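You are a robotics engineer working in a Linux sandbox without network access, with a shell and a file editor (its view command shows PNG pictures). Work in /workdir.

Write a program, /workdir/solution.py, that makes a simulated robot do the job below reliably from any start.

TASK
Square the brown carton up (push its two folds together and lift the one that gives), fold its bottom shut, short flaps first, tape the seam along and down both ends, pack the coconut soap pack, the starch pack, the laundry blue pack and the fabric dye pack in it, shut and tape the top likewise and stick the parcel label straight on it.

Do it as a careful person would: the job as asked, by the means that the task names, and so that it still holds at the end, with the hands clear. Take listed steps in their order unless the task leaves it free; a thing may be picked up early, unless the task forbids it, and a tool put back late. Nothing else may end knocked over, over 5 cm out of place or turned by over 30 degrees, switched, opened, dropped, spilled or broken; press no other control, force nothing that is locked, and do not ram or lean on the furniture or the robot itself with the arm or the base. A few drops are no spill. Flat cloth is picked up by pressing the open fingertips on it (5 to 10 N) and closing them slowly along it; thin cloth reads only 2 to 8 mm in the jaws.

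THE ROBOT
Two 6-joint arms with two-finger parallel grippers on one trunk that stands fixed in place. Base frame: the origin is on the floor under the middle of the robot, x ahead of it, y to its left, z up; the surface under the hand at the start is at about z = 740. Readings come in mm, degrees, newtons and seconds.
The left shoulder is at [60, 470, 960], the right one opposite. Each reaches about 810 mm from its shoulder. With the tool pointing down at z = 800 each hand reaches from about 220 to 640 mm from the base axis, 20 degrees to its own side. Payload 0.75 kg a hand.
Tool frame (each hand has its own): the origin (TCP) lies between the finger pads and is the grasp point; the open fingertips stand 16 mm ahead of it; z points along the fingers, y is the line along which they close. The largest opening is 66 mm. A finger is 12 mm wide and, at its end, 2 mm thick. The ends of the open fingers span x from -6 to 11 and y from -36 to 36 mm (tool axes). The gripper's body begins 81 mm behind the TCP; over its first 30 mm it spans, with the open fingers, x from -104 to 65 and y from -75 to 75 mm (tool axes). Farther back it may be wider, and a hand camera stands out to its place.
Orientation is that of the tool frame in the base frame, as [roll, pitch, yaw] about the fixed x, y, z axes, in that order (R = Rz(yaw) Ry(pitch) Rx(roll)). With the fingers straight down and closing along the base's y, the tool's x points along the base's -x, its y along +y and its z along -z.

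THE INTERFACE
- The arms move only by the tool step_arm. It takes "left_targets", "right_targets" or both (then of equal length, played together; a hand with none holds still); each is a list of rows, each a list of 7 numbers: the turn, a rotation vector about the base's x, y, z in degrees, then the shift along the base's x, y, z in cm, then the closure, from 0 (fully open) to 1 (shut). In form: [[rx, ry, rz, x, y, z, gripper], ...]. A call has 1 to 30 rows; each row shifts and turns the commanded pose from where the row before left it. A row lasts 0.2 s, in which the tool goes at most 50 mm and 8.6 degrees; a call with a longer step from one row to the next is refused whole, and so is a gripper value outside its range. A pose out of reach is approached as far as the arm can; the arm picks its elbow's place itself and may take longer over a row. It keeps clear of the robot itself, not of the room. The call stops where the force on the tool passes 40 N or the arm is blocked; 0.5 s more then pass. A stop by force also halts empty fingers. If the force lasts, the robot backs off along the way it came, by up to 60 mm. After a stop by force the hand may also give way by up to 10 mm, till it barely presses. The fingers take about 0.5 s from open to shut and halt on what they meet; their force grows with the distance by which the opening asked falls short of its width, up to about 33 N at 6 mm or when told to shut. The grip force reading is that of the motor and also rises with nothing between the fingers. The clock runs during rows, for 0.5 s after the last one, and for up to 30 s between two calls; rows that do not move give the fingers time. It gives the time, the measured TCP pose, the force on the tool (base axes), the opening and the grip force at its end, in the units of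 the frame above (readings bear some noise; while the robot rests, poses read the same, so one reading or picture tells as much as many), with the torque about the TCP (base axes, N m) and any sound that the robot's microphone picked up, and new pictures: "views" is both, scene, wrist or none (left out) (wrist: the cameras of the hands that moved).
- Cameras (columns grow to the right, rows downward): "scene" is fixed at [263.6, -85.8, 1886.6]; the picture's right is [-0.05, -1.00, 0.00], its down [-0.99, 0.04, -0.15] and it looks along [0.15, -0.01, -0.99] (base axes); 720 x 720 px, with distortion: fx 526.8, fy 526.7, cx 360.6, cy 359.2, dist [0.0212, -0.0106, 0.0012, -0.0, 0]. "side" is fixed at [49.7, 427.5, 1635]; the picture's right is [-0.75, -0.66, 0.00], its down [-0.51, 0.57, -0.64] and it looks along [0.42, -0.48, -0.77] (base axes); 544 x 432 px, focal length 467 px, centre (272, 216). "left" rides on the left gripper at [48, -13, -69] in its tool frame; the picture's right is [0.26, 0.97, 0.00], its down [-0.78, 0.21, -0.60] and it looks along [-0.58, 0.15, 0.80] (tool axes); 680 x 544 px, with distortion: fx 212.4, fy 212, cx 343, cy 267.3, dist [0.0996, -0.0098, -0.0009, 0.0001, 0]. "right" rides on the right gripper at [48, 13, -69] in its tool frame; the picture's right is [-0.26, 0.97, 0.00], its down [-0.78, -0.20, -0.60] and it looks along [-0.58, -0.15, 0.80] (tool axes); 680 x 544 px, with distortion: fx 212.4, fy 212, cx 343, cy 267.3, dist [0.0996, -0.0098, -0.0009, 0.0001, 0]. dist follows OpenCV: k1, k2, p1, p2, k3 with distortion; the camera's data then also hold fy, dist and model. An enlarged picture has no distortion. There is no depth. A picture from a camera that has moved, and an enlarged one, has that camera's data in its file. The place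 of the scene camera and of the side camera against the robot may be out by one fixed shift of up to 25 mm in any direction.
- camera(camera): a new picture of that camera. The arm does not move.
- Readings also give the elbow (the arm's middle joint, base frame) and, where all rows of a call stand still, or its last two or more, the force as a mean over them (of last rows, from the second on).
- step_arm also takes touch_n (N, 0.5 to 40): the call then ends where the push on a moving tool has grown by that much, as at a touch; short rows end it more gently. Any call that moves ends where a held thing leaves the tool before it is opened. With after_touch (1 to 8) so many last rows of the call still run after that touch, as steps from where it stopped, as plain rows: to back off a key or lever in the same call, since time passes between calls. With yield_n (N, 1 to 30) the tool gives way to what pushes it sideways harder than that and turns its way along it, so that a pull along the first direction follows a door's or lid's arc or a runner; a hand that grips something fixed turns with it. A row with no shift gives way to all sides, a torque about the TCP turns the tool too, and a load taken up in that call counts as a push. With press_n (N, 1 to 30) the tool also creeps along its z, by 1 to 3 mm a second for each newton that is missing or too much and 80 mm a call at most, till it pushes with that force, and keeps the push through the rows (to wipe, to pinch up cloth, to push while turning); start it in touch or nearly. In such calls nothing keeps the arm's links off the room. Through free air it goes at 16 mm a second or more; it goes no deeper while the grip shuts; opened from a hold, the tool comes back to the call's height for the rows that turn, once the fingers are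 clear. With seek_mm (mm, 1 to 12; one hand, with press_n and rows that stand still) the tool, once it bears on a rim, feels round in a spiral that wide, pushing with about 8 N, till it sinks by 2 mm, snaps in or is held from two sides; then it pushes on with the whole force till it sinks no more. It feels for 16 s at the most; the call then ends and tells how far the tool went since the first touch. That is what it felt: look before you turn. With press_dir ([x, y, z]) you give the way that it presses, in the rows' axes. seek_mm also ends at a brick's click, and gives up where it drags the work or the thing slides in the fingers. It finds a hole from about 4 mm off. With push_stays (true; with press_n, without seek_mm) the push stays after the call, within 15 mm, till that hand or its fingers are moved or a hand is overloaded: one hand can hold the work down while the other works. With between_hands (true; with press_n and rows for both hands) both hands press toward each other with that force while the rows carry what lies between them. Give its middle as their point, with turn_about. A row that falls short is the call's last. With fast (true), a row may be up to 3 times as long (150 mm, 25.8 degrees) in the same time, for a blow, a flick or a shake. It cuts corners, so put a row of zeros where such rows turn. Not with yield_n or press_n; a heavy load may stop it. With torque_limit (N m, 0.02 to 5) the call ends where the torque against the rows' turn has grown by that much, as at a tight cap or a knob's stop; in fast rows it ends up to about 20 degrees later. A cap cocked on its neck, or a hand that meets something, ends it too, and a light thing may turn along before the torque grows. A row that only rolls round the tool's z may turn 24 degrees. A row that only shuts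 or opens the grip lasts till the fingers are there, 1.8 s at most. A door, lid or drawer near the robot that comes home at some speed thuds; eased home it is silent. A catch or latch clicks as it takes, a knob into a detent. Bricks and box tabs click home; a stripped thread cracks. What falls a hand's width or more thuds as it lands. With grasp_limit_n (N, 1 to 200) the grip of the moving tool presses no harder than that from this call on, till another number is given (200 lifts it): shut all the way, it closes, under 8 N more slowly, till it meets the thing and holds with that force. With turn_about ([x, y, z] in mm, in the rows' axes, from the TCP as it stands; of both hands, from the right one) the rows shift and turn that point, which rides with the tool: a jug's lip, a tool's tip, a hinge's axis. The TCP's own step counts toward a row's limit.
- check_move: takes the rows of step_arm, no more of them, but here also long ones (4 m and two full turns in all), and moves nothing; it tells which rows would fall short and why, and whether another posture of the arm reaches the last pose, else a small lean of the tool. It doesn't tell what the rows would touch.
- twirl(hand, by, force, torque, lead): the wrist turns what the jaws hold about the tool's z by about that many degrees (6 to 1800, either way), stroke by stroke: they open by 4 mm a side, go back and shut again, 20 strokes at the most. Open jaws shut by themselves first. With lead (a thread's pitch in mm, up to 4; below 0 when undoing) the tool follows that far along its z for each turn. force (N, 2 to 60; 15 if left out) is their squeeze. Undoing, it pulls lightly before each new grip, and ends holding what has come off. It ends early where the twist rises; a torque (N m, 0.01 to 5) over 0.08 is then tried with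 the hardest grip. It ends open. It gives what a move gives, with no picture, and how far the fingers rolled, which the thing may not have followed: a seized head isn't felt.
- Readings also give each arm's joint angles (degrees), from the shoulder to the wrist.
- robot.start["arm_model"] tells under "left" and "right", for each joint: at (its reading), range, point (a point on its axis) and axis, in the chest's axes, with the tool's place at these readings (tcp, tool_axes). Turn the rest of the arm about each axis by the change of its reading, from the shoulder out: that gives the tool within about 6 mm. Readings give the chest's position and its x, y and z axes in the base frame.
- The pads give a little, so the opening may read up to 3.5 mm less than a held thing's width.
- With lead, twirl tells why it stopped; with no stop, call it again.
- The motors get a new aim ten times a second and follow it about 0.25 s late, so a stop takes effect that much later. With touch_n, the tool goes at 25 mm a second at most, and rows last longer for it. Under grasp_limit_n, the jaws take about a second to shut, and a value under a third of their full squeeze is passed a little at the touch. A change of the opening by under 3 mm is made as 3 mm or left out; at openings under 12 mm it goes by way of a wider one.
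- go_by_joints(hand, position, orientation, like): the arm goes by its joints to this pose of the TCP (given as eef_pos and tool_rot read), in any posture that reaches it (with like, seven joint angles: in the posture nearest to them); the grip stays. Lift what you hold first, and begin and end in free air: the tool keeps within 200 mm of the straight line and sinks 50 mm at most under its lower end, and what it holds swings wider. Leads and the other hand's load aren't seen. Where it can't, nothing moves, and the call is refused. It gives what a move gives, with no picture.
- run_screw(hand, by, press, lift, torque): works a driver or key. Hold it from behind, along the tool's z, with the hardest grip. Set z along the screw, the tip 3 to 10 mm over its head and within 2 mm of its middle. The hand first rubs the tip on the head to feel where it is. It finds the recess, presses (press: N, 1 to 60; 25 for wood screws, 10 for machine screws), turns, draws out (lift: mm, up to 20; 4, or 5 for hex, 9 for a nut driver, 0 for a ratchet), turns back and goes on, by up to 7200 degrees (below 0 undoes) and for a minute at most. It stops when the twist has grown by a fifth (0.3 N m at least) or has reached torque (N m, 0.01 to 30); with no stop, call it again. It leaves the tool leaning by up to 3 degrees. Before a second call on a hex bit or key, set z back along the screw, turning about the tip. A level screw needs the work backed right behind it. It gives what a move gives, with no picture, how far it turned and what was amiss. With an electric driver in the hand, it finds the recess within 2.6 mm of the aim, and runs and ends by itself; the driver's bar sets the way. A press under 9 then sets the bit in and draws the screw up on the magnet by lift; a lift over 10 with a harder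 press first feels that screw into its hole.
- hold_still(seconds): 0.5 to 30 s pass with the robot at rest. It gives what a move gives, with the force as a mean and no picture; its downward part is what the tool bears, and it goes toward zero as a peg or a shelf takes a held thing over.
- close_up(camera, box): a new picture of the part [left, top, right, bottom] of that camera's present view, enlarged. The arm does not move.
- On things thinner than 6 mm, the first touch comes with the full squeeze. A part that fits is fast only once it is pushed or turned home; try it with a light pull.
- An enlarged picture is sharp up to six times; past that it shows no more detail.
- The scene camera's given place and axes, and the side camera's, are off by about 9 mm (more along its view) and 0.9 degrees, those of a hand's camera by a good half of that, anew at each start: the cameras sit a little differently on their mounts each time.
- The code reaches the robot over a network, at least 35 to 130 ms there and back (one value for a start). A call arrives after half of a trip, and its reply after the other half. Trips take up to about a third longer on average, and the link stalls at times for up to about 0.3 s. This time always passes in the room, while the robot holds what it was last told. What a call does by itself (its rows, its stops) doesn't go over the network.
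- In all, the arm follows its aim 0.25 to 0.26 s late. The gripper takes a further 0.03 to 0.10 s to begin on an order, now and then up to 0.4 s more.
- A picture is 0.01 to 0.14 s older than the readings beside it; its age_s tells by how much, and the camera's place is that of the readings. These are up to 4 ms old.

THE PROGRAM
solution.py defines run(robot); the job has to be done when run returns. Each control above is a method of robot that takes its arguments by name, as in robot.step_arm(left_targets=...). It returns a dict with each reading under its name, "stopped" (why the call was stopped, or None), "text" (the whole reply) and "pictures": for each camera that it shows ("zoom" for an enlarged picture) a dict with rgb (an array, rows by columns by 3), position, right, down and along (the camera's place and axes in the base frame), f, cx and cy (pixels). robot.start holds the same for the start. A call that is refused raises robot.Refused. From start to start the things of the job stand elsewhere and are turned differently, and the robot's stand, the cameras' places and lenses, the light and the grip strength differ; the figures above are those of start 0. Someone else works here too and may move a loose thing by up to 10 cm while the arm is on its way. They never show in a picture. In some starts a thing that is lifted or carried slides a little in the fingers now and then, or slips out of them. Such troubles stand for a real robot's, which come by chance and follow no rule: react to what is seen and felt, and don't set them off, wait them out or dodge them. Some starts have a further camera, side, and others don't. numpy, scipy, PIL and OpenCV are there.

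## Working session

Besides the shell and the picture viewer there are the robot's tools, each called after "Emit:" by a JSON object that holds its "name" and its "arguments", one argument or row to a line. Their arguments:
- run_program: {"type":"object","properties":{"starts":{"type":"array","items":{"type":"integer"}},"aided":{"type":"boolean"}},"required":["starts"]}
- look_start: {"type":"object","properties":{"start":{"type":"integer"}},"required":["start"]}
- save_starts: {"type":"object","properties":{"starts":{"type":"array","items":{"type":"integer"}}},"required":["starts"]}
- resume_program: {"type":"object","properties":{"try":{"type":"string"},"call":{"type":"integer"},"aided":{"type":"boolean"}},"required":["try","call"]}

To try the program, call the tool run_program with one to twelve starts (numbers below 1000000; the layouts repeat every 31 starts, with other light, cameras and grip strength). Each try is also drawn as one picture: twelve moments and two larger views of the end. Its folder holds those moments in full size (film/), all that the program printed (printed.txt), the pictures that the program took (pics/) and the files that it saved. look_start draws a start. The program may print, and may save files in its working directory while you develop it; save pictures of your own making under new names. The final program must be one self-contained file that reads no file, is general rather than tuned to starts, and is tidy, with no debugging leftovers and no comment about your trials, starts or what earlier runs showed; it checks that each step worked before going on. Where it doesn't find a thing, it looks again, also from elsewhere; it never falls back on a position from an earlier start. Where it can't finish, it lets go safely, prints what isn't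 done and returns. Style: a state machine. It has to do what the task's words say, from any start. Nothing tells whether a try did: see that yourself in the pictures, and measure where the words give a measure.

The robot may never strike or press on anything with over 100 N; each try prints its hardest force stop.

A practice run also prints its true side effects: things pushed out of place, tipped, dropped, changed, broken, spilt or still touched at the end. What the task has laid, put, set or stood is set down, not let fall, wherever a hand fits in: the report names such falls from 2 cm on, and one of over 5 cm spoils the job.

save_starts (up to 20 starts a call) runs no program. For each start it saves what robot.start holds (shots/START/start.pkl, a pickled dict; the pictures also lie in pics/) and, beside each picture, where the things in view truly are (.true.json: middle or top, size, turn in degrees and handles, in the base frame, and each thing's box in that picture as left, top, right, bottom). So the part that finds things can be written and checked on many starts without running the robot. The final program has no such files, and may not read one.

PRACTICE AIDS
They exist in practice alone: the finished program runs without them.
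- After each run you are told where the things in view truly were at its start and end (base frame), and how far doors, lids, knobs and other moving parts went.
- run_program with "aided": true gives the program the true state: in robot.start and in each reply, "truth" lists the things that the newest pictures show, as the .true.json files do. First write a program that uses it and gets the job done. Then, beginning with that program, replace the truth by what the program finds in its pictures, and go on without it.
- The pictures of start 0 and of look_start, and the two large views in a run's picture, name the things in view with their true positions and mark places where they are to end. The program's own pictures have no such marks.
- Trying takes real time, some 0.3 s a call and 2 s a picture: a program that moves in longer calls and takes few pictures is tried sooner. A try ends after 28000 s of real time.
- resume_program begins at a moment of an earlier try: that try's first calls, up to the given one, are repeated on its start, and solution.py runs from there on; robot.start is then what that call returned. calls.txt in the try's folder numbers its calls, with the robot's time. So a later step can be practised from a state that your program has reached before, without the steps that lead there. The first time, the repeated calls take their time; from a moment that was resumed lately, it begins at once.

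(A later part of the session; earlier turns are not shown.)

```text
truly, parts that move: brown carton back bottom flap turns from 90 (shut) to 0 (open) degrees: 0 at the start, -7.1 to 90.9 on the way, 90 at the end; brown carton back wall turns from 90 (shut) to 0 (open) degrees: 178 at the start, 45 to 178 on the way, 89.9 at the end; brown carton front bottom flap turns from 90 (shut) to 0 (open) degrees: 0 at the start, -1.5 to 90.6 on the way, 90 at the end; brown carton back top flap turns from 90 (shut) to 0 (open) degrees: 0 at the start, -78.3 to 90.7 on the way, 90.5 at the end; brown carton left bottom flap turns from 90 (shut) to 0 (open) degrees: 0 at the start, 0 to 159.5 on the way, 89.7 at the end; brown carton left wall turns from 90 (shut) to 0 (open) degrees: 2 at the start, 2 to 135 on the way, 90.1 at the end; brown carton front top flap turns from 90 (shut) to 0 (open) degrees: 0 at the start, -68.2 to 90.7 on the way, 90.5 at the end; brown carton left top flap turns from 90 (shut) to 0 (open) degrees: 0 at the start, 0 to 136.8 on the way, 93 at the end
check_seam: the tape does not cover the seam and both ends.
fetch_gun: stopped in row 9 (right hand): the force on the tool passed its limit at 40 N (the readings are from after the stop); the commanded pose is now the measured one.
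clear_seam: the right arm can't go straight to [ 519. -118.  954.].
fetch_pack: stopped in row 5 (left hand): the held thing left the tool; the commanded pose is now the measured one.
tape_far_end: stopped in row 4 (right hand): the force on the tool passed its limit at 40 N (the readings are from after the stop); the commanded pose is now the measured one.
tape_far_end: stopped in row 3 (right hand): the force on the tool passed its limit at 40 N (the readings are from after the stop); the commanded pose is now the measured one.
tape_far_end: stopped in row 4 (right hand): the force on the tool passed its limit at 40 N (the readings are from after the stop); the commanded pose is now the measured one.
tape_far_end: stopped in row 3 (right hand): the force on the tool passed its limit at 40 N (the readings are from after the stop); the commanded pose is now the measured one.
While letting go: stopped in row 4 (right hand): the force on the tool passed its limit at 40 N (the readings are from after the stop); the commanded pose is now the measured one.

start 71: the program ran to its end; ended at 1012 s after 517 calls; force stops 0; side effects: none; picture: runs/069_start71/film.png
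truly, at the start (base frame, mm): brown carton middle [430.0, 148.0, 742.0], turned -87.0 degrees; coconut soap pack middle [533.0, 516.0, 762.0], turned -90.0 degrees; brown carton inside top [385.0, 146.0, 818.0], turned -87.0 degrees; starch pack middle [445.0, 515.0, 761.0], turned -90.0 degrees; laundry blue pack middle [534.0, 388.0, 759.0], turned -90.0 degrees; fabric dye pack middle [446.0, 387.0, 758.0], turned -90.0 degrees; parcel label middle [411.0, -402.0, 815.0], turned -83.0 degrees; brown carton back bottom flap middle [350.0, -6.0, 751.0], turned to 0.0 degrees (shut 90.0, open 0.0); brown carton back wall middle [438.0, -1.0, 751.0], turned to 178.0 degrees (shut 90.0, open 0.0); brown carton front bottom flap middle [341.0, 143.0, 742.0], turned to 0.0 degrees (shut 90.0, open 0.0); brown carton left bottom flap middle [343.0, 179.0, 748.0], turned to 0.0 degrees (shut 90.0, open 0.0); brown carton back top flap middle [527.0, 4.0, 751.0], turned to 0.0 degrees (shut 90.0, open 0.0); brown carton left wall middle [428.0, 184.0, 748.0], turned to 2.0 degrees (shut 90.0, open 0.0); blue tape gun middle [426.0, -199.0, 769.0], turned -4.0 degrees; brown carton front top flap middle [519.0, 154.0, 742.0], turned to 0.0 degrees (shut 90.0, open 0.0); brown carton left top flap middle [513.0, 188.0, 748.0], turned to 0.0 degrees (shut 90.0, open 0.0)
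truly, at the end (base frame, mm): brown carton middle [335.0, -79.0, 792.0], turned 153.0 degrees; coconut soap pack middle [402.0, -68.0, 765.0], turned -24.0 degrees; brown carton inside top [369.0, -10.0, 748.0], turned 153.0 degrees; starch pack middle [433.0, -5.0, 764.0], turned -25.0 degrees; laundry blue pack middle [312.0, -16.0, 762.0], turned -27.0 degrees; fabric dye pack middle [341.0, 43.0, 761.0], turned -26.0 degrees; parcel label middle [382.0, 20.0, 845.0], turned -117.0 degrees; label feeder middle [437.0, -399.0, 777.0], turned -83.0 degrees; blue tape gun middle [430.0, -229.0, 769.0], turned -4.0 degrees; brown carton front top flap middle [352.0, -45.0, 843.0], turned to 90.3 degrees (shut 90.0, open 0.0); brown carton back top flap middle [387.0, 24.0, 843.0], turned to 90.3 degrees (shut 90.0, open 0.0); brown carton right top flap middle [304.0, 22.0, 839.0], turned to 90.2 degrees (shut 90.0, open 0.0); brown carton left top flap middle [436.0, -43.0, 839.0], turned to 90.0 degrees (shut 90.0, open 0.0); brown carton back wall middle [405.0, 58.0, 792.0], turned to 89.7 degrees (shut 90.0, open 0.0); goods tray middle [489.0, 452.0, 745.0], turned -180.0 degrees; brown carton left wall middle [470.0, -60.0, 792.0], turned to 90.3 degrees (shut 90.0, open 0.0)
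truly, parts that move: brown carton back bottom flap turns from 90 (shut) to 0 (open) degrees: 0 at the start, -7 to 90.9 on the way, 90 at the end; brown carton back wall turns from 90 (shut) to 0 (open) degrees: 178 at the start, 45 to 178 on the way, 89.7 at the end; brown carton front bottom flap turns from 90 (shut) to 0 (open) degrees: 0 at the start, -1.5 to 91 on the way, 90 at the end; brown carton left bottom flap turns from 90 (shut) to 0 (open) degrees: 0 at the start, 0 to 164 on the way, 89.7 at the end; brown carton back top flap turns from 90 (shut) to 0 (open) degrees: 0 at the start, -77.8 to 90.7 on the way, 90.3 at the end; brown carton left wall turns from 90 (shut) to 0 (open) degrees: 2 at the start, 2 to 135 on the way, 90.3 at the end; brown carton front top flap turns from 90 (shut) to 0 (open) degrees: 0 at the start, -65.6 to 90.7 on the way, 90.3 at the end; brown carton left top flap turns from 90 (shut) to 0 (open) degrees: 0 at the start, 0 to 136.7 on the way, 90 at the end

start 72: the program ran to its end; ended at 959 s after 485 calls; force stops 0; side effects: none; picture: runs/069_start72/film.png
truly, at the start (base frame, mm): brown carton middle [446.0, 90.0, 742.0], turned -90.0 degrees; coconut soap pack middle [485.0, 331.0, 762.0], turned 162.0 degrees; brown carton inside top [401.0, 90.0, 818.0], turned -90.0 degrees; starch pack middle [512.0, 415.0, 761.0], turned 162.0 degrees; laundry blue pack middle [363.0, 372.0, 759.0], turned 162.0 degrees; fabric dye pack middle [391.0, 455.0, 758.0], turned 162.0 degrees; parcel label middle [420.0, -422.0, 815.0], turned -90.0 degrees; brown carton back bottom flap middle [357.0, -60.0, 751.0], turned to 0.0 degrees (shut 90.0, open 0.0); goods tray middle [438.0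, 393.0, 745.0], turned 72.0 degrees; brown carton front bottom flap middle [357.0, 90.0, 742.0], turned to 0.0 degrees (shut 90.0, open 0.0); brown carton left bottom flap middle [361.0, 125.0, 748.0], turned to 0.0 degrees (shut 90.0, open 0.0); brown carton back wall middle [446.0, -60.0, 751.0], turned to 178.0 degrees (shut 90.0, open 0.0); brown carton left wall middle [446.0, 125.0, 748.0], turned to 2.0 degrees (shut 90.0, open 0.0); brown carton back top flap middle [535.0, -60.0, 751.0], turned to 0.0 degrees (shut 90.0, open 0.0); brown carton front top flap middle [535.0, 90.0, 742.0], turned to 0.0 degrees (shut 90.0, open 0.0); brown carton left top flap middle [531.0, 125.0, 748.0], turned to 0.0 degrees (shut 90.0, open 0.0)
truly, at the end (base frame, mm): brown carton middle [337.0, -88.0, 792.0], turned 150.0 degrees; coconut soap pack middle [407.0, -79.0, 765.0], turned 154.0 degrees; brown carton inside top [375.0, -22.0, 748.0], turned 150.0 degrees; starch pack middle [441.0, -23.0, 764.0], turned 148.0 degrees; laundry blue pack middle [320.0, -23.0, 762.0], turned 151.0 degrees; fabric dye pack middle [352.0, 32.0, 761.0], turned 150.0 degrees; parcel label middle [392.0, 2.0, 845.0], turned 59.0 degrees; label feeder middle [446.0, -422.0, 777.0], turned -90.0 degrees; blue tape gun middle [455.0, -263.0, 769.0], turned 1.0 degrees; brown carton front top flap middle [356.0, -55.0, 843.0], turned to 90.3 degrees (shut 90.0, open 0.0); brown carton left top flap middle [440.0, -59.0, 839.0], turned to 90.0 degrees (shut 90.0, open 0.0); goods tray middle [438.0, 393.0, 745.0], turned 72.0 degrees; brown carton back top flap middle [396.0, 11.0, 843.0], turned to 90.3 degrees (shut 90.0, open 0.0); brown carton right top flap middle [312.0, 15.0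, 839.0], turned to 90.0 degrees (shut 90.0, open 0.0); brown carton left wall middle [473.0, -78.0, 792.0], turned to 90.5 degrees (shut 90.0, open 0.0); brown carton back wall middle [415.0, 44.0, 792.0], turned to 89.5 degrees (shut 90.0, open 0.0)
truly, parts that move: brown carton back bottom flap turns from 90 (shut) to 0 (open) degrees: 0 at the start, -7.6 to 90.7 on the way, 90 at the end; brown carton front bottom flap turns from 90 (shut) to 0 (open) degrees: 0 at the start, -1.5 to 90.6 on the way, 90 at the end; brown carton left bottom flap turns from 90 (shut) to 0 (open) degrees: 0 at the start, 0 to 163.7 on the way, 89.7 at the end; brown carton back wall turns from 90 (shut) to 0 (open) degrees: 178 at the start, 45 to 178 on the way, 89.5 at the end; brown carton left wall turns from 90 (shut) to 0 (open) degrees: 2 at the start, 2 to 135 on the way, 90.5 at the end; brown carton back top flap turns from 90 (shut) to 0 (open) degrees: 0 at the start, -72.7 to 90.4 on the way, 90.3 at the end; brown carton front top flap turns from 90 (shut) to 0 (open) degrees: 0 at the start, -65.9 to 90.4 on the way, 90.3 at the end; brown carton left top flap turns from 90 (shut) to 0 (open) degrees: 0 at the start, 0 to 136.7 on the way, 90 at the end

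start 73: the program ran to its end; ended at 357 s after 177 calls; force stops 0; side effects: none; picture: runs/069_start73/film.png
truly, at the start (base frame, mm): brown carton middle [497.0, 38.0, 742.0], turned -121.0 degrees; coconut soap pack middle [542.0, 350.0, 762.0], turned 38.0 degrees; brown carton inside top [459.0, 61.0, 818.0], turned -121.0 degrees; starch pack middle [596.0, 281.0, 761.0], turned 38.0 degrees; laundry blue pack middle [642.0, 429.0, 759.0], turned 38.0 degrees; fabric dye pack middle [696.0, 360.0, 758.0], turned 38.0 degrees; parcel label middle [420.0, -494.0, 815.0], turned -68.0 degrees; brown carton back bottom flap middle [343.0, -44.0, 751.0], turned to 0.0 degrees (shut 90.0, open 0.0); brown carton back wall middle [419.0, -90.0, 751.0], turned to 178.0 degrees (shut 90.0, open 0.0); brown carton back top flap middle [495.0, -136.0, 751.0], turned to 0.0 degrees (shut 90.0, open 0.0); brown carton front bottom flap middle [421.0, 84.0, 742.0], turned to 0.0 degrees (shut 90.0, open 0.0); orange t-shirt middle [454.0, 684.0, 776.0], its own corners (two of the hem, then the upper outer ends) [[375.0, 680.0, 745.0], [447.0, 688.0, 745.0], [503.0, 586.0, 745.0], [399.0, 761.0, 745.0]], the middle of its top edge [538.0, 661.0, 749.0], 20% lying open; brown carton left bottom flap middle [442.0, 112.0, 748.0], turned to 0.0 degrees (shut 90.0, open 0.0); white wash basket middle [451.0, 675.0, 780.0], turned -90.0 degrees; brown carton left wall middle [515.0, 68.0, 748.0], turned to 2.0 degrees (shut 90.0, open 0.0); brown carton front top flap middle [573.0, -8.0, 742.0], turned to 0.0 degrees (shut 90.0, open 0.0)
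truly, at the end (base frame, mm): brown carton middle [513.0, 105.0, 742.0], turned -128.0 degrees; coconut soap pack middle [543.0, 351.0, 762.0], turned 39.0 degrees; brown carton inside top [478.0, 132.0, 818.0], turned -128.0 degrees; starch pack middle [608.0, 284.0, 761.0], turned 40.0 degrees; laundry blue pack middle [642.0, 431.0, 759.0], turned 39.0 degrees; fabric dye pack middle [697.0, 362.0, 758.0], turned 39.0 degrees; parcel label middle [420.0, -494.0, 815.0], turned -68.0 degrees; label feeder middle [444.0, -485.0, 777.0], turned -68.0 degrees; brown carton back bottom flap middle [385.0, 85.0, 862.0], turned to 0.0 degrees (shut 90.0, open 0.0); brown carton left bottom flap middle [486.0, 207.0, 803.0], turned to 0.1 degrees (shut 90.0, open 0.0); blue tape gun middle [504.0, -292.0, 769.0], turned 14.0 degrees; brown carton back wall middle [455.0, 30.0, 862.0], turned to 129.3 degrees (shut 90.0, open 0.0); brown carton left wall middle [553.0, 155.0, 803.0], turned to 50.7 degrees (shut 90.0, open 0.0); brown carton front bottom flap middle [443.0, 159.0, 742.0], turned to 0.1 degrees (shut 90.0, open 0.0); brown carton right bottom flap middle [349.0, 32.0, 801.0], turned to 0.9 degrees (shut 90.0, open 0.0); brown carton back top flap middle [525.0, -25.0, 862.0], turned to 0.0 degrees (shut 90.0, open 0.0)
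truly, parts that move: brown carton back bottom flap turns from 90 (shut) to 0 (open) degrees: 0 at the start, 0 to 0 on the way, 0 at the end; brown carton back wall turns from 90 (shut) to 0 (open) degrees: 178 at the start, 71.7 to 178 on the way, 129.3 at the end; brown carton back top flap turns from 90 (shut) to 0 (open) degrees: 0 at the start, 0 to 0 on the way, 0 at the end; brown carton front bottom flap turns from 90 (shut) to 0 (open) degrees: 0 at the start, 0 to 0.2 on the way, 0.1 at the end; brown carton left bottom flap turns from 90 (shut) to 0 (open) degrees: 0 at the start, 0 to 0.1 on the way, 0.1 at the end; brown carton left wall turns from 90 (shut) to 0 (open) degrees: 2 at the start, 2 to 108.3 on the way, 50.7 at the end; brown carton front top flap turns from 90 (shut) to 0 (open) degrees: 0 at the start, 0 to 0 on the way, 0 at the end; brown carton left top flap turns from 90 (shut) to 0 (open) degrees: 0 at the start, 0 to 0.1 on the way, 0.1 at the end
square: the carton did not stay square.
square: the carton did not stay square.
square: the carton did not stay square.
square: the carton did not stay square.

start 77: the program ran to its end; ended at 990 s after 490 calls; force stops 0; side effects: none; picture: runs/069_start77/film.png
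truly, at the start (base frame, mm): brown carton middle [446.0, -10.0, 742.0], turned -90.0 degrees; coconut soap pack middle [427.0, 347.0, 762.0], turned -34.0 degrees; brown carton inside top [401.0, -10.0, 818.0], turned -90.0 degrees; starch pack middle [377.0, 274.0, 761.0], turned -34.0 degrees; laundry blue pack middle [533.0, 274.0, 759.0], turned -34.0 degrees; fabric dye pack middle [483.0, 202.0, 758.0], turned -34.0 degrees; parcel label middle [420.0, -522.0, 815.0], turned -90.0 degrees; goods tray middle [455.0, 274.0, 745.0], turned -124.0 degrees; brown carton back bottom flap middle [357.0, -160.0, 751.0], turned to 0.0 degrees (shut 90.0, open 0.0); brown carton back wall middle [446.0, -160.0, 751.0], turned to 178.0 degrees (shut 90.0, open 0.0); brown carton front bottom flap middle [357.0, -10.0, 742.0], turned to 0.0 degrees (shut 90.0, open 0.0); brown carton left bottom flap middle [361.0, 25.0, 748.0], turned to 0.0 degrees (shut 90.0, open 0.0); brown carton left wall middle [446.0, 25.0, 748.0], turned to 2.0 degrees (shut 90.0, open 0.0); brown carton back top flap middle [535.0, -160.0, 751.0], turned to 0.0 degrees (shut 90.0, open 0.0); brown carton left top flap middle [531.0, 25.0, 748.0], turned to 0.0 degrees (shut 90.0, open 0.0); brown carton front top flap middle [535.0, -10.0, 742.0], turned to 0.0 degrees (shut 90.0, open 0.0)
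truly, at the end (base frame, mm): brown carton middle [334.0, -73.0, 792.0], turned 151.0 degrees; coconut soap pack middle [405.0, -67.0, 765.0], turned -21.0 degrees; brown carton inside top [371.0, -5.0, 748.0], turned 151.0 degrees; starch pack middle [434.0, -3.0, 764.0], turned -31.0 degrees; laundry blue pack middle [314.0, -10.0, 762.0], turned -30.0 degrees; parcel label middle [382.0, 26.0, 845.0], turned -120.0 degrees; blue tape gun middle [461.0, -365.0, 769.0], turned -2.0 degrees; label feeder middle [446.0, -522.0, 777.0], turned -90.0 degrees; brown carton back top flap middle [391.0, 28.0, 843.0], turned to 90.3 degrees (shut 90.0, open 0.0); goods tray middle [455.0, 274.0, 745.0], turned -124.0 degrees; brown carton right top flap middle [307.0, 30.0, 839.0], turned to 90.1 degrees (shut 90.0, open 0.0); brown carton front top flap middle [353.0, -39.0, 843.0], turned to 90.3 degrees (shut 90.0, open 0.0); brown carton left top flap middle [437.0, -41.0, 839.0], turned to 90.0 degrees (shut 90.0, open 0.0); brown carton back wall middle [409.0, 62.0, 792.0], turned to 89.6 degrees (shut 90.0, open 0.0); brown carton right wall middle [274.0, 48.0, 792.0], turned to 90.4 degrees (shut 90.0, open 0.0); brown carton left wall middle [470.0, -59.0, 792.0], turned to 90.4 degrees (shut 90.0, open 0.0)
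truly, parts that move: brown carton back bottom flap turns from 90 (shut) to 0 (open) degrees: 0 at the start, -6.9 to 90.9 on the way, 90 at the end; brown carton back wall turns from 90 (shut) to 0 (open) degrees: 178 at the start, 45 to 178 on the way, 89.6 at the end; brown carton front bottom flap turns from 90 (shut) to 0 (open) degrees: 0 at the start, -1.5 to 90.9 on the way, 90 at the end; brown carton left bottom flap turns from 90 (shut) to 0 (open) degrees: 0 at the start, 0 to 163.4 on the way, 89.7 at the end; brown carton left wall turns from 90 (shut) to 0 (open) degrees: 2 at the start, 2 to 135 on the way, 90.4 at the end; brown carton back top flap turns from 90 (shut) to 0 (open) degrees: 0 at the start, -76.3 to 90.9 on the way, 90.3 at the end; brown carton left top flap turns from 90 (shut) to 0 (open) degrees: 0 at the start, 0 to 136.8 on the way, 90 at the end; brown carton front top flap turns from 90 (shut) to 0 (open) degrees: 0 at the start, -66.1 to 90.8 on the way, 90.3 at the end

start 79: the program ran to its end; ended at 1021 s after 502 calls; force stops 0; side effects: none; picture: runs/069_start79/film.png
truly, at the start (base frame, mm): brown carton middle [414.0, -11.0, 742.0], turned -83.0 degrees; coconut soap pack middle [464.0, 207.0, 762.0], turned 127.0 degrees; brown carton inside top [370.0, -16.0, 818.0], turned -83.0 degrees; starch pack middle [534.0, 259.0, 761.0], turned 127.0 degrees; laundry blue pack middle [387.0, 309.0, 759.0], turned 127.0 degrees; fabric dye pack middle [458.0, 362.0, 758.0], turned 127.0 degrees; parcel label middle [448.0, -511.0, 815.0], turned -88.0 degrees; goods tray middle [461.0, 284.0, 745.0], turned 37.0 degrees; brown carton back bottom flap middle [343.0, -170.0, 751.0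], turned to 0.0 degrees (shut 90.0, open 0.0); brown carton back wall middle [431.0, -160.0, 751.0], turned to 178.0 degrees (shut 90.0, open 0.0); brown carton front bottom flap middle [326.0, -21.0, 742.0], turned to 0.0 degrees (shut 90.0, open 0.0); brown carton left bottom flap middle [326.0, 14.0, 748.0], turned to 0.0 degrees (shut 90.0, open 0.0); brown carton left wall middle [410.0, 24.0, 748.0], turned to 2.0 degrees (shut 90.0, open 0.0); brown carton back top flap middle [520.0, -149.0, 751.0], turned to 0.0 degrees (shut 90.0, open 0.0); brown carton front top flap middle [502.0, 0.0, 742.0], turned to 0.0 degrees (shut 90.0, open 0.0); brown carton left top flap middle [494.0, 34.0, 748.0], turned to 0.0 degrees (shut 90.0, open 0.0)
truly, at the end (base frame, mm): brown carton middle [333.0, -78.0, 792.0], turned 150.0 degrees; coconut soap pack middle [402.0, -71.0, 765.0], turned 153.0 degrees; brown carton inside top [371.0, -12.0, 748.0], turned 150.0 degrees; starch pack middle [435.0, -9.0, 764.0], turned 151.0 degrees; parcel label middle [380.0, 18.0, 845.0], turned -119.0 degrees; blue tape gun middle [431.0, -352.0, 769.0], turned -7.0 degrees; label feeder middle [474.0, -510.0, 777.0], turned -88.0 degrees; goods tray middle [461.0, 284.0, 745.0], turned 37.0 degrees; brown carton front top flap middle [352.0, -45.0, 843.0], turned to 90.4 degrees (shut 90.0, open 0.0); brown carton back top flap middle [392.0, 21.0, 843.0], turned to 90.4 degrees (shut 90.0, open 0.0); brown carton right top flap middle [308.0, 25.0, 838.0], turned to 91.0 degrees (shut 90.0, open 0.0); brown carton left top flap middle [436.0, -48.0, 839.0], turned to 90.9 degrees (shut 90.0, open 0.0); brown carton back wall middle [411.0, 54.0, 792.0], turned to 89.6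 degrees (shut 90.0, open 0.0); brown carton left wall middle [468.0, -68.0, 792.0], turned to 90.4 degrees (shut 90.0, open 0.0); brown carton right wall middle [275.0, 45.0, 792.0], turned to 90.4 degrees (shut 90.0, open 0.0)
truly, parts that move: brown carton back bottom flap turns from 90 (shut) to 0 (open) degrees: 0 at the start, -6.9 to 90.8 on the way, 90 at the end; brown carton back wall turns from 90 (shut) to 0 (open) degrees: 178 at the start, 45 to 178 on the way, 89.6 at the end; brown carton front bottom flap turns from 90 (shut) to 0 (open) degrees: 0 at the start, -1.5 to 90.8 on the way, 90 at the end; brown carton left bottom flap turns from 90 (shut) to 0 (open) degrees: 0 at the start, 0 to 163.3 on the way, 89.7 at the end; brown carton left wall turns from 90 (shut) to 0 (open) degrees: 2 at the start, 2 to 135 on the way, 90.4 at the end; brown carton back top flap turns from 90 (shut) to 0 (open) degrees: 0 at the start, -77.3 to 90.7 on the way, 90.4 at the end; brown carton front top flap turns from 90 (shut) to 0 (open) degrees: 0 at the start, -64.9 to 90.6 on the way, 90.4 at the end; brown carton left top flap turns from 90 (shut) to 0 (open) degrees: 0 at the start, 0 to 136.7 on the way, 90.9 at the end

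start 88: the program ran to its end; ended at 1048 s after 555 calls; force stops 0; side effects: none; picture: runs/069_start88/film.png
truly, at the start (base frame, mm): brown carton middle [446.0, -10.0, 742.0], turned -90.0 degrees; coconut soap pack middle [422.0, 349.0, 762.0], turned -62.0 degrees; brown carton inside top [401.0, -10.0, 818.0], turned -90.0 degrees; starch pack middle [344.0, 308.0, 761.0], turned -62.0 degrees; laundry blue pack middle [481.0, 236.0, 759.0], turned -62.0 degrees; fabric dye pack middle [404.0, 195.0, 758.0], turned -62.0 degrees; parcel label middle [401.0, -515.0, 815.0], turned -98.0 degrees; goods tray middle [413.0, 272.0, 745.0], turned -152.0 degrees; brown carton back bottom flap middle [357.0, -160.0, 751.0], turned to 0.0 degrees (shut 90.0, open 0.0); brown carton left bottom flap middle [361.0, 25.0, 748.0], turned to 0.0 degrees (shut 90.0, open 0.0); brown carton back wall middle [446.0, -160.0, 751.0], turned to 178.0 degrees (shut 90.0, open 0.0); brown carton front bottom flap middle [357.0, -10.0, 742.0], turned to 0.0 degrees (shut 90.0, open 0.0); brown carton left wall middle [446.0, 25.0, 748.0], turned to 2.0 degrees (shut 90.0, open 0.0); brown carton left top flap middle [531.0, 25.0, 748.0], turned to 0.0 degrees (shut 90.0, open 0.0); brown carton back top flap middle [535.0, -160.0, 751.0], turned to 0.0 degrees (shut 90.0, open 0.0); brown carton front top flap middle [535.0, -10.0, 742.0], turned to 0.0 degrees (shut 90.0, open 0.0)
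truly, at the end (base frame, mm): brown carton middle [332.0, -84.0, 792.0], turned 151.0 degrees; brown carton inside top [370.0, -17.0, 748.0], turned 151.0 degrees; starch pack middle [430.0, -14.0, 764.0], turned -27.0 degrees; laundry blue pack middle [313.0, -19.0, 762.0], turned -29.0 degrees; fabric dye pack middle [343.0, 37.0, 761.0], turned 150.0 degrees; parcel label middle [383.0, 8.0, 845.0], turned -120.0 degrees; blue tape gun middle [443.0, -346.0, 769.0], turned 8.0 degrees; label feeder middle [429.0, -518.0, 777.0], turned -99.0 degrees; goods tray middle [413.0, 272.0, 745.0], turned -152.0 degrees; brown carton front top flap middle [351.0, -51.0, 843.0], turned to 90.2 degrees (shut 90.0, open 0.0); brown carton back top flap middle [390.0, 16.0, 843.0], turned to 90.2 degrees (shut 90.0, open 0.0); brown carton left top flap middle [435.0, -53.0, 839.0], turned to 89.9 degrees (shut 90.0, open 0.0); brown carton right top flap middle [306.0, 19.0, 839.0], turned to 89.9 degrees (shut 90.0, open 0.0); brown carton back wall middle [408.0, 50.0, 792.0], turned to 89.7 degrees (shut 90.0, open 0.0); brown carton left wall middle [468.0, -72.0, 792.0], turned to 90.3 degrees (shut 90.0, open 0.0); brown carton right wall middle [273.0, 38.0, 792.0], turned to 90.3 degrees (shut 90.0, open 0.0)
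truly, parts that move: brown carton back bottom flap turns from 90 (shut) to 0 (open) degrees: 0 at the start, -7.5 to 90.8 on the way, 90 at the end; brown carton left bottom flap turns from 90 (shut) to 0 (open) degrees: 0 at the start, 0 to 164 on the way, 89.7 at the end; brown carton back wall turns from 90 (shut) to 0 (open) degrees: 178 at the start, 45 to 178 on the way, 89.7 at the end; brown carton front bottom flap turns from 90 (shut) to 0 (open) degrees: 0 at the start, -1.5 to 90.8 on the way, 90 at the end; brown carton left wall turns from 90 (shut) to 0 (open) degrees: 2 at the start, 2 to 135 on the way, 90.3 at the end; brown carton left top flap turns from 90 (shut) to 0 (open) degrees: 0 at the start, 0 to 136.8 on the way, 89.9 at the end; brown carton back top flap turns from 90 (shut) to 0 (open) degrees: 0 at the start, -73.4 to 90.7 on the way, 90.2 at the end; brown carton front top flap turns from 90 (shut) to 0 (open) degrees: 0 at the start, -66.5 to 90.8 on the way, 90.2 at the end

start 89: the program ran to its end; ended at 1065 s after 544 calls; force stops 0; side effects: none; picture: runs/069_start89/film.png
truly, at the start (base frame, mm): brown carton middle [496.0, 90.0, 742.0], turned -90.0 degrees; coconut soap pack middle [463.0, 314.0, 762.0], turned 77.0 degrees; brown carton inside top [451.0, 90.0, 818.0], turned -90.0 degrees; starch pack middle [548.0, 294.0, 761.0], turned 77.0 degrees; laundry blue pack middle [491.0, 438.0, 759.0], turned 77.0 degrees; fabric dye pack middle [577.0, 419.0, 758.0], turned 77.0 degrees; parcel label middle [470.0, -422.0, 815.0], turned -90.0 degrees; brown carton back bottom flap middle [407.0, -60.0, 751.0], turned to 0.0 degrees (shut 90.0, open 0.0); brown carton front bottom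 flap middle [407.0, 90.0, 742.0], turned to 0.0 degrees (shut 90.0, open 0.0); brown carton back wall middle [496.0, -60.0, 751.0], turned to 178.0 degrees (shut 90.0, open 0.0); brown carton left bottom flap middle [411.0, 125.0, 748.0], turned to 0.0 degrees (shut 90.0, open 0.0); brown carton left wall middle [496.0, 125.0, 748.0], turned to 2.0 degrees (shut 90.0, open 0.0); goods tray middle [520.0, 366.0, 745.0], turned -13.0 degrees; brown carton back top flap middle [585.0, -60.0, 751.0], turned to 0.0 degrees (shut 90.0, open 0.0); brown carton front top flap middle [585.0, 90.0, 742.0], turned to 0.0 degrees (shut 90.0, open 0.0); blue tape gun middle [501.0, -264.0, 769.0], turned 0.0 degrees
truly, at the end (base frame, mm): brown carton middle [330.0, -80.0, 792.0], turned 151.0 degrees; coconut soap pack middle [396.0, -75.0, 765.0], turned -25.0 degrees; brown carton inside top [367.0, -13.0, 748.0], turned 151.0 degrees; starch pack middle [432.0, -10.0, 764.0], turned -28.0 degrees; laundry blue pack middle [308.0, -16.0, 762.0], turned -31.0 degrees; fabric dye pack middle [343.0, 42.0, 761.0], turned -29.0 degrees; parcel label middle [382.0, 13.0, 845.0], turned -120.0 degrees; label feeder middle [496.0, -422.0, 777.0], turned -90.0 degrees; blue tape gun middle [517.0, -264.0, 769.0], turned 0.0 degrees; brown carton front top flap middle [349.0, -46.0, 843.0], turned to 90.3 degrees (shut 90.0, open 0.0); brown carton back top flap middle [387.0, 21.0, 843.0], turned to 90.3 degrees (shut 90.0, open 0.0); brown carton right top flap middle [304.0, 23.0, 839.0], turned to 90.4 degrees (shut 90.0, open 0.0); brown carton left top flap middle [432.0, -49.0, 839.0], turned to 90.3 degrees (shut 90.0, open 0.0); brown carton back wall middle [406.0,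 54.0, 792.0], turned to 89.7 degrees (shut 90.0, open 0.0); goods tray middle [520.0, 366.0, 745.0], turned -13.0 degrees; brown carton right wall middle [270.0, 42.0, 792.0], turned to 90.3 degrees (shut 90.0, open 0.0)
truly, parts that move: brown carton back bottom flap turns from 90 (shut) to 0 (open) degrees: 0 at the start, -6.3 to 91 on the way, 90 at the end; brown carton front bottom flap turns from 90 (shut) to 0 (open) degrees: 0 at the start, -1.5 to 91 on the way, 90 at the end; brown carton back wall turns from 90 (shut) to 0 (open) degrees: 178 at the start, 45 to 178 on the way, 89.7 at the end; brown carton left bottom flap turns from 90 (shut) to 0 (open) degrees: 0 at the start, 0 to 163.1 on the way, 89.7 at the end; brown carton left wall turns from 90 (shut) to 0 (open) degrees: 2 at the start, 2 to 135 on the way, 90.3 at the end; brown carton back top flap turns from 90 (shut) to 0 (open) degrees: 0 at the start, -73.6 to 90.7 on the way, 90.3 at the end; brown carton front top flap turns from 90 (shut) to 0 (open) degrees: 0 at the start, -64.2 to 90.7 on the way, 90.3 at the end; brown carton left top flap turns from 90 (shut) to 0 (open) degrees: 0 at the start, 0 to 136.7 on the way, 90.3 at the end
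fetch_pack: stopped in row 6 (left hand): the held thing left the tool; the commanded pose is now the measured one.
fetch_pack: stopped in row 7 (left hand): the held thing left the tool; the commanded pose is now the measured one.

start 90: the program ran to its end; ended at 999 s after 498 calls; force stops 0; side effects: none; picture: runs/069_start90/film.png
truly, at the start (base frame, mm): brown carton middle [436.0, 77.0, 742.0], turned -101.0 degrees; coconut soap pack middle [565.0, 369.0, 762.0], turned -178.0 degrees; brown carton inside top [393.0, 86.0, 818.0], turned -101.0 degrees; starch pack middle [562.0, 457.0, 761.0], turned -178.0 degrees; laundry blue pack middle [438.0, 363.0, 759.0], turned -178.0 degrees; fabric dye pack middle [434.0, 451.0, 758.0], turned -178.0 degrees; parcel label middle [406.0, -469.0, 815.0], turned -73.0 degrees; brown carton back bottom flap middle [320.0, -52.0, 751.0], turned to 0.0 degrees (shut 90.0, open 0.0); brown carton back wall middle [407.0, -70.0, 751.0], turned to 178.0 degrees (shut 90.0, open 0.0); goods tray middle [500.0, 410.0, 745.0], turned 92.0 degrees; brown carton left bottom flap middle [360.0, 128.0, 748.0], turned to 0.0 degrees (shut 90.0, open 0.0); brown carton front bottom flap middle [349.0, 95.0, 742.0], turned to 0.0 degrees (shut 90.0, open 0.0); brown carton back top flap middle [494.0, -87.0, 751.0], turned to 0.0 degrees (shut 90.0, open 0.0); brown carton left wall middle [443.0, 112.0, 748.0], turned to 2.0 degrees (shut 90.0, open 0.0); brown carton front top flap middle [523.0, 60.0, 742.0], turned to 0.0 degrees (shut 90.0, open 0.0); brown carton left top flap middle [526.0, 95.0, 748.0], turned to 0.0 degrees (shut 90.0, open 0.0)
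truly, at the end (base frame, mm): brown carton middle [324.0, -85.0, 792.0], turned 152.0 degrees; coconut soap pack middle [391.0, -77.0, 765.0], turned 157.0 degrees; brown carton inside top [360.0, -17.0, 748.0], turned 152.0 degrees; starch pack middle [421.0, -11.0, 764.0], turned 155.0 degrees; laundry blue pack middle [304.0, -23.0, 762.0], turned 152.0 degrees; fabric dye pack middle [332.0, 40.0, 761.0], turned 153.0 degrees; parcel label middle [374.0, 12.0, 845.0], turned -118.0 degrees; label feeder middle [431.0, -462.0, 777.0], turned -73.0 degrees; blue tape gun middle [501.0, -274.0, 769.0], turned 11.0 degrees; brown carton front top flap middle [342.0, -51.0, 843.0], turned to 90.3 degrees (shut 90.0, open 0.0); brown carton back top flap middle [379.0, 17.0, 843.0], turned to 90.4 degrees (shut 90.0, open 0.0); brown carton left top flap middle [426.0, -51.0, 839.0], turned to 90.4 degrees (shut 90.0, open 0.0); brown carton right top flap middle [295.0, 17.0, 839.0], turned to 90.6 degrees (shut 90.0, open 0.0); brown carton back wall middle [397.0, 51.0, 792.0], turned to 89.6 degrees (shut 90.0, open 0.0); goods tray middle [500.0, 410.0, 745.0], turned 92.0 degrees; brown carton left wall middle [460.0, -69.0, 792.0], turned to 90.4 degrees (shut 90.0, open 0.0)
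truly, parts that move: brown carton back bottom flap turns from 90 (shut) to 0 (open) degrees: 0 at the start, -7.2 to 90.9 on the way, 90 at the end; brown carton back wall turns from 90 (shut) to 0 (open) degrees: 178 at the start, 45 to 178 on the way, 89.6 at the end; brown carton left bottom flap turns from 90 (shut) to 0 (open) degrees: 0 at the start, 0 to 163.1 on the way, 89.7 at the end; brown carton front bottom flap turns from 90 (shut) to 0 (open) degrees: 0 at the start, -1.5 to 90.7 on the way, 90 at the end; brown carton back top flap turns from 90 (shut) to 0 (open) degrees: 0 at the start, -77.5 to 90.8 on the way, 90.4 at the end; brown carton left wall turns from 90 (shut) to 0 (open) degrees: 2 at the start, 2 to 135 on the way, 90.4 at the end; brown carton front top flap turns from 90 (shut) to 0 (open) degrees: 0 at the start, -66.7 to 90.8 on the way, 90.3 at the end; brown carton left top flap turns from 90 (shut) to 0 (open) degrees: 0 at the start, 0 to 136.8 on the way, 90.4 at the end

start 91: the program ran to its end; ended at 1046 s after 518 calls; force stops 0; side effects: none; picture: runs/069_start91/film.png
truly, at the start (base frame, mm): brown carton middle [446.0, 40.0, 742.0], turned -90.0 degrees; coconut soap pack middle [442.0, 435.0, 762.0], turned -10.0 degrees; brown carton inside top [401.0, 40.0, 818.0], turned -90.0 degrees; starch pack middle [426.0, 348.0, 761.0], turned -10.0 degrees; laundry blue pack middle [568.0, 412.0, 759.0], turned -10.0 degrees; fabric dye pack middle [552.0, 325.0, 758.0], turned -10.0 degrees; parcel label middle [420.0, -472.0, 815.0], turned -90.0 degrees; brown carton back bottom flap middle [357.0, -110.0, 751.0], turned to 0.0 degrees (shut 90.0, open 0.0); goods tray middle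 [497.0, 380.0, 745.0], turned -100.0 degrees; brown carton front bottom flap middle [357.0, 40.0, 742.0], turned to 0.0 degrees (shut 90.0, open 0.0); brown carton left bottom flap middle [361.0, 75.0, 748.0], turned to 0.0 degrees (shut 90.0, open 0.0); brown carton back wall middle [446.0, -110.0, 751.0], turned to 178.0 degrees (shut 90.0, open 0.0); brown carton left wall middle [446.0, 75.0, 748.0], turned to 2.0 degrees (shut 90.0, open 0.0); brown carton back top flap middle [535.0, -110.0, 751.0], turned to 0.0 degrees (shut 90.0, open 0.0); brown carton front top flap middle [535.0, 40.0, 742.0], turned to 0.0 degrees (shut 90.0, open 0.0); brown carton left top flap middle [531.0, 75.0, 748.0], turned to 0.0 degrees (shut 90.0, open 0.0)
truly, at the end (base frame, mm): brown carton middle [329.0, -77.0, 792.0], turned 149.0 degrees; coconut soap pack middle [397.0, -73.0, 765.0], turned -25.0 degrees; brown carton inside top [369.0, -11.0, 748.0], turned 149.0 degrees; starch pack middle [427.0, -7.0, 764.0], turned -31.0 degrees; laundry blue pack middle [311.0, -11.0, 762.0], turned -30.0 degrees; fabric dye pack middle [348.0, 45.0, 761.0], turned -31.0 degrees; parcel label middle [385.0, 15.0, 845.0], turned -120.0 degrees; label feeder middle [446.0, -472.0, 777.0], turned -90.0 degrees; blue tape gun middle [457.0, -313.0, 769.0], turned -1.0 degrees; brown carton back top flap middle [390.0, 22.0, 843.0], turned to 90.3 degrees (shut 90.0, open 0.0); brown carton right top flap middle [306.0, 27.0, 839.0], turned to 90.0 degrees (shut 90.0, open 0.0); brown carton front top flap middle [349.0, -44.0, 843.0], turned to 90.3 degrees (shut 90.0, open 0.0); brown carton left top flap middle [433.0, -49.0, 839.0], turned to 90.0 degrees (shut 90.0, open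 0.0); brown carton back wall middle [409.0, 55.0, 792.0], turned to 89.7 degrees (shut 90.0, open 0.0); goods tray middle [497.0, 380.0, 745.0], turned -100.0 degrees; brown carton right wall middle [274.0, 47.0, 792.0], turned to 90.3 degrees (shut 90.0, open 0.0)
truly, parts that move: brown carton back bottom flap turns from 90 (shut) to 0 (open) degrees: 0 at the start, -7.6 to 90.8 on the way, 90 at the end; brown carton front bottom flap turns from 90 (shut) to 0 (open) degrees: 0 at the start, -1.5 to 90.8 on the way, 90 at the end; brown carton left bottom flap turns from 90 (shut) to 0 (open) degrees: 0 at the start, 0 to 164.3 on the way, 89.7 at the end; brown carton back wall turns from 90 (shut) to 0 (open) degrees: 178 at the start, 45 to 178 on the way, 89.7 at the end; brown carton left wall turns from 90 (shut) to 0 (open) degrees: 2 at the start, 2 to 135 on the way, 90.3 at the end; brown carton back top flap turns from 90 (shut) to 0 (open) degrees: 0 at the start, -76 to 90.7 on the way, 90.3 at the end; brown carton front top flap turns from 90 (shut) to 0 (open) degrees: 0 at the start, -65.8 to 90.7 on the way, 90.3 at the end; brown carton left top flap turns from 90 (shut) to 0 (open) degrees: 0 at the start, 0 to 136.7 on the way, 90 at the end
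fetch_pack: stopped in row 5 (left hand): the held thing left the tool; the commanded pose is now the measured one.
fetch_pack: the laundry blue pack is not in the fingers.
```

```bash
cd /workdir && cat dev/p.sh; grep -n "^==" runs/069_start39/log.txt | awk '{printf "%s%s ", $2,$3}' | cut -c1-1500; echo; awk '/^== tape_seam/{c++} c==2' runs/069_start39/log.txt | head -24 | cut -c1-170
```

```text
#!/bin/sh
# p.sh dir from to: log lines of these calls
awk -v a=$2 -v b=$3 '{ if (match($0,/[#@][0-9]+/)) n=substr($0,RSTART+1,RLENGTH-1)+0; if (n>=a && n<=b) print }' /workdir/runs/$1/log.txt | sed "s/the force on the tool passed its limit//; s/(the readings.*//; s/ | .*//; s/{'heard': //" | grep -v "'stopped'" | cut -c1-${4:-140}
get_ready@0 calibrate@2 survey@42 size_up@56 make_room@63 square@74 stand_up@98 fold_short_flaps@114 fold_long_flaps@133 fetch_gun@145 hold_flaps@161 start_tape@167 round_edge@176 shift_hold@178 tape_seam@182 tape_far_end@185 cut_tape@192 clear_seam@195 lay_gun_down@200 tidy_gun@205 check_seam@208 turn_over@218 check_turn@237 spread_flaps@245 fetch_pack@258 stow_pack@270 fetch_pack@284 stow_pack@295 fetch_pack@310 recover:fetch_pack@323 fetch_pack@329 stow_pack@338 fetch_pack@350 stow_pack@359 fold_short_flaps@371 fold_long_flaps@390 fetch_gun@403 hold_flaps@418 start_tape@426 round_edge@435 shift_hold@437 tape_seam@441 tape_far_end@444 recover:tape_far_end@449 recover:tape_far_end@451 recover:tape_far_end@453 lay_gun_down@457 tidy_gun@463 check_seam@466 fetch_gun@470 hold_flaps@483 start_tape@490 round_edge@496 shift_hold@498 tape_seam@502 tape_far_end@505 give_up:tape_far_end@510 end@519 

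== tape_seam @441 t852
 NOTE#442 {'heard': 'rip, rip, rip'}
#442 r p[306 38 857] e[9 -4 -1] F[-2 -12 6] g22
 conf#443 carton [376 -9] -32 [89 90 90 90 90] s1.00 d0.5 err [-2. -0.6] 1.0 | bB90 bT91 bW90 fB90 fT90 lT94 rT94 rW90
 NOTE#444 {'heard': 'rip'}
#444 r p[292 48 857] e[9 -4 -1] F[-1 -13 6] g22
== tape_far_end @444 t859
#445 r p[257 70 827] e[-2 3 5] F[5 -29 -3] g22
 G true [-143. -7. -17.] 64 arm [-143. 2. -18.] 64 K [2. -4.] 0 g 21.8 side 0 tip 0.0
 inhand#447 [-25.4 -0.1 -44.2] 46.7 side -0.1 true [-26.9 -1.3 -43.4] 45.6 side -0.5
 NOTE#448 {'stopped': 'stopped in row 4 (right hand): the force on the tool passed its limit at 40 N (the readings are from after the stop); the commanded pose is now the
#448
TROUBLE tape_far_end stopped in row 4 (right hand): the force on the tool passed its limit at 40 N (the readings are from after the stop); the commanded pose is now the m
 T bB90 bT90 bW90 fB90 fT90 lT93 rT93 rW90 ('c', [334, -77, 792], 148.0, 90) ('gun', [164, 115, 911], -32.0, 88)
== recover:tape_far_end @449 t865
 NOTE#450 {'stopped': 'stopped in row 3 (right hand): the force on the tool passed its limit at 40 N (the readings are from after the stop); the commanded pose is now the
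#450
TROUBLE recover stopped in row 3 (right hand): the force on the tool passed its limit at 40 N (the readings are from after the stop); the commanded pose is now the measur
 T bB90 bT90 bW90 fB90 fT90 lT93 rT92 rW90 ('c', [334, -77, 792], 148.0, 90) ('gun', [150, 110, 908], -33.0, 88)
== recover:tape_far_end @451 t866
 NOTE#452 {'stopped': 'stopped in row 4 (right hand): the force on the tool passed its limit at 40 N (the readings are from after the stop); the commanded pose is now the
#452
TROUBLE recover stopped in row 4 (right hand): the force on the tool passed its limit at 40 N (the readings are from after the stop); the commanded pose is now the measur
 T bB90 bT90 bW90 fB90 fT90 lT92 rT92 rW90 ('c', [334, -77, 792], 148.0, 90) ('gun', [124, 102, 909], -33.0, 88)
```

```bash
cd /workdir && awk '/^== size_up/{c++} c>=1' runs/069_start73/log.txt | head -62 | cut -c1-150
```

```text
== size_up @56 t113
 see#59 tape gu [424 -331] 14 s0.94 d0.2 err [1. 1.6] -0.2
 see#63 carton [503 37] -121 [1] s0.97 d0.2 err [-0.3 -0.3] 0.1 | bW178
== square @63 t121
 conf#67 carton [503 36] -121 [1] s0.92 d0.2 err [0.2 0.2] 0.1 | bW178
 conf#68 tape gu [425 -333] 14 s0.97 d0.3 err [1.3 -0.1] -0.2
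#69 l p[533 157 750] e[-1 0 2] F[-15 7 5] g0 r p[332 -175 748] e[-2 1 -1] F[2 3 5] g13
#70 l p[535 156 744] e[1 -2 9] F[-14 8 12] g0 r p[332 -175 744] e[-2 0 8] F[-11 -12 28] g13
#71 l p[532 156 744] e[0 2 0] F[18 -6 -7] g0 r p[338 -168 750] e[-1 0 0] F[-9 -8 3] g13
#72 l p[531 153 744] e[2 3 0] F[20 10 0] g0 r p[341 -163 747] e[-6 -8 -4] F[-22 -28 8] g13
#73 l p[534 155 749] e[2 1 4] F[-12 4 2] g0 r p[339 -169 750] e[0 0 0] F[-8 -9 4] g13
#74 l p[531 150 748] e[2 1 4] F[20 8 0] g0 r p[341 -162 751] e[-5 -7 -3] F[-20 -26 10] g13
#75 r p[343 -159 768] e[-6 -8 -8] F[-13 -20 -8] g13
#76 l p[532 155 747] e[3 5 3] F[3 6 -1] g0 r p[358 -138 831] e[-1 -3 -2] F[-4 -7 -6] g13
#77 l p[533 157 747] e[4 7 2] F[14 0 -3] g0 r p[391 -85 882] e[2 0 4] F[-10 -15 6] g13
#78 l p[535 161 801] e[-2 -1 -2] F[-22 4 2] g0 r p[431 -15 897] e[3 3 11] F[-9 -11 5] g13
#79 l p[491 88 796] e[4 8 -6] F[21 -5 -7] g0 r p[385 -97 897] e[5 3 10] F[7 9 6] g13
#80 l p[559 201 964] e[-1 1 2] F[-26 5 -3] g0 r p[396 -75 874] e[1 0 -2] F[-9 -11 -1] g13
#81 r p[428 -21 833] e[1 1 -1] F[-10 -14 1] g13
#83 r p[366 -125 887] e[2 1 0] F[8 11 -1] g13
#84 r p[315 -213 959] e[2 0 0] F[0 1 -8] g13
 see#88 carton [515 106] -122 [30] s0.94 d0.2 err [-0.3 0.5] 0.5 | bW149 lW31
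TROUBLE square the carton did not stay square
 T bW149 lW31 ('c', [509, 107, 742], -122.0, 0) ('gun', [504, -292, 769], 14.0, 0)
== recover:square @89 t180
 see#92 carton [515 106] -122 [30] s0.95 d0.2 err [-0.2 0.6] 0.5 | bW149 lW31
== size_up @92 t180
 see#95 tape gu [423 -331] 13 s0.91 d0.2 err [0.4 2.4] -0.7
 see#99 carton [515 106] -122 [30] s0.91 d0.2 err [-0.6 0.5] 0.5 | bW149 lW31
== square @99 t192
 conf#103 carton [515 106] -122 [30] s0.95 d0.2 err [-0.5 0.4] 0.5 | bW149 lW31 rW31
 conf#104 tape gu [425 -333] 14 s0.97 d0.3 err [1.3 -0. ] -0.1
#105 l p[548 224 755] e[0 -2 4] F[-17 5 9] g0 r p[352 -93 829] e[0 1 -2] F[3 3 5] g13
#106 l p[548 219 750] e[5 1 6] F[1 1 9] g0 r p[402 -16 876] e[1 -1 -2] F[-10 -15 0] g13
#107 l p[553 232 803] e[2 2 1] F[-20 3 3] g0 r p[442 51 885] e[1 0 -1] F[-16 -24 -2] g13
#108 l p[490 133 798] e[3 6 -5] F[20 -4 -1] g0 r p[379 -52 883] e[2 -1 -3] F[8 12 0] g13
#109 l p[561 247 963] e[1 1 1] F[-25 2 -4] g0 r p[394 -26 873] e[2 1 -3] F[-10 -13 -1] g13
#110 r p[427 27 833] e[2 2 -1] F[-12 -18 1] g13
#112 r p[364 -76 885] e[3 2 -2] F[8 13 0] g13
#113 r p[311 -164 956] e[2 0 -3] F[0 -1 -8] g13
 see#117 carton [515 106] -124 [50] s0.96 d0.2 err [-0.7 0.4] 0.1 | bW129 lW51
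TROUBLE square the carton did not stay square
 T bW129 lW51 ('c', [509, 107, 742], -124.0, 0) ('gun', [504, -292, 769], 14.0, 0)
== recover:square @118 t238
 see#121 carton [515 106] -124 [50] s0.94 d0.2 err [-0.3 0.3] 0.1 | bW129 lW51
== size_up @121 t238
 see#124 tape gu [424 -331] 13 s0.93 d0.2 err [0.4 2.1] -0.5
 see#128 carton [515 106] -124 [50] s0.96 d0.2 err [-0.2 0.2] 0.1 | bW129 lW51
== square @128 t251
 conf#132 carton [515 106] -124 [51] s0.99 d0.2 err [-0.2 0.3] 0.1 | bW129 lW51 rW51
 conf#133 tape gu [425 -333] 14 s0.97 d0.4 err [1.3 0. ] -0.2
#134 l p[553 223 755] e[1 -1 5] F[-16 5 8] g0 r p[366 -54 873] e[1 1 -3] F[3 2 5] g13
#135 l p[552 218 750] e[4 1 6] F[10 -1 8] g0 r p[397 -9 876] e[2 1 -2] F[-10 -14 0] g13
#136 l p[557 232 802] e[2 4 0] F[-22 3 3] g0 r p[441 55 885] e[2 1 -2] F[-16 -23 -3] g13
#137 l p[490 134 796] e[2 6 -6] F[20 -4 -2] g0 r p[374 -45 884] e[3 1 -2] F[8 12 -1] g13
#138 l p[566 246 964] e[0 2 1] F[-26 3 -3] g0 r p[389 -21 872] e[2 0 -4] F[-9 -14 -2] g13
#139 r p[423 31 833] e[2 2 -1] F[-12 -18 1] g13
#141 r p[356 -70 885] e[3 2 -2] F[8 12 0] g13
#142 r p[299 -155 956] e[2 0 -3] F[0 2 -6] g13
 see#146 carton [517 106] -126 [50] s0.83 d0.2 err [-1.1 -0.1] -0.1 | bW129 lW51
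TROUBLE square the carton did not stay square
 T bW129 lW51 ('c', [511, 106, 742], -126.0, 0) ('gun', [504, -292, 769], 14.0, 0)
```

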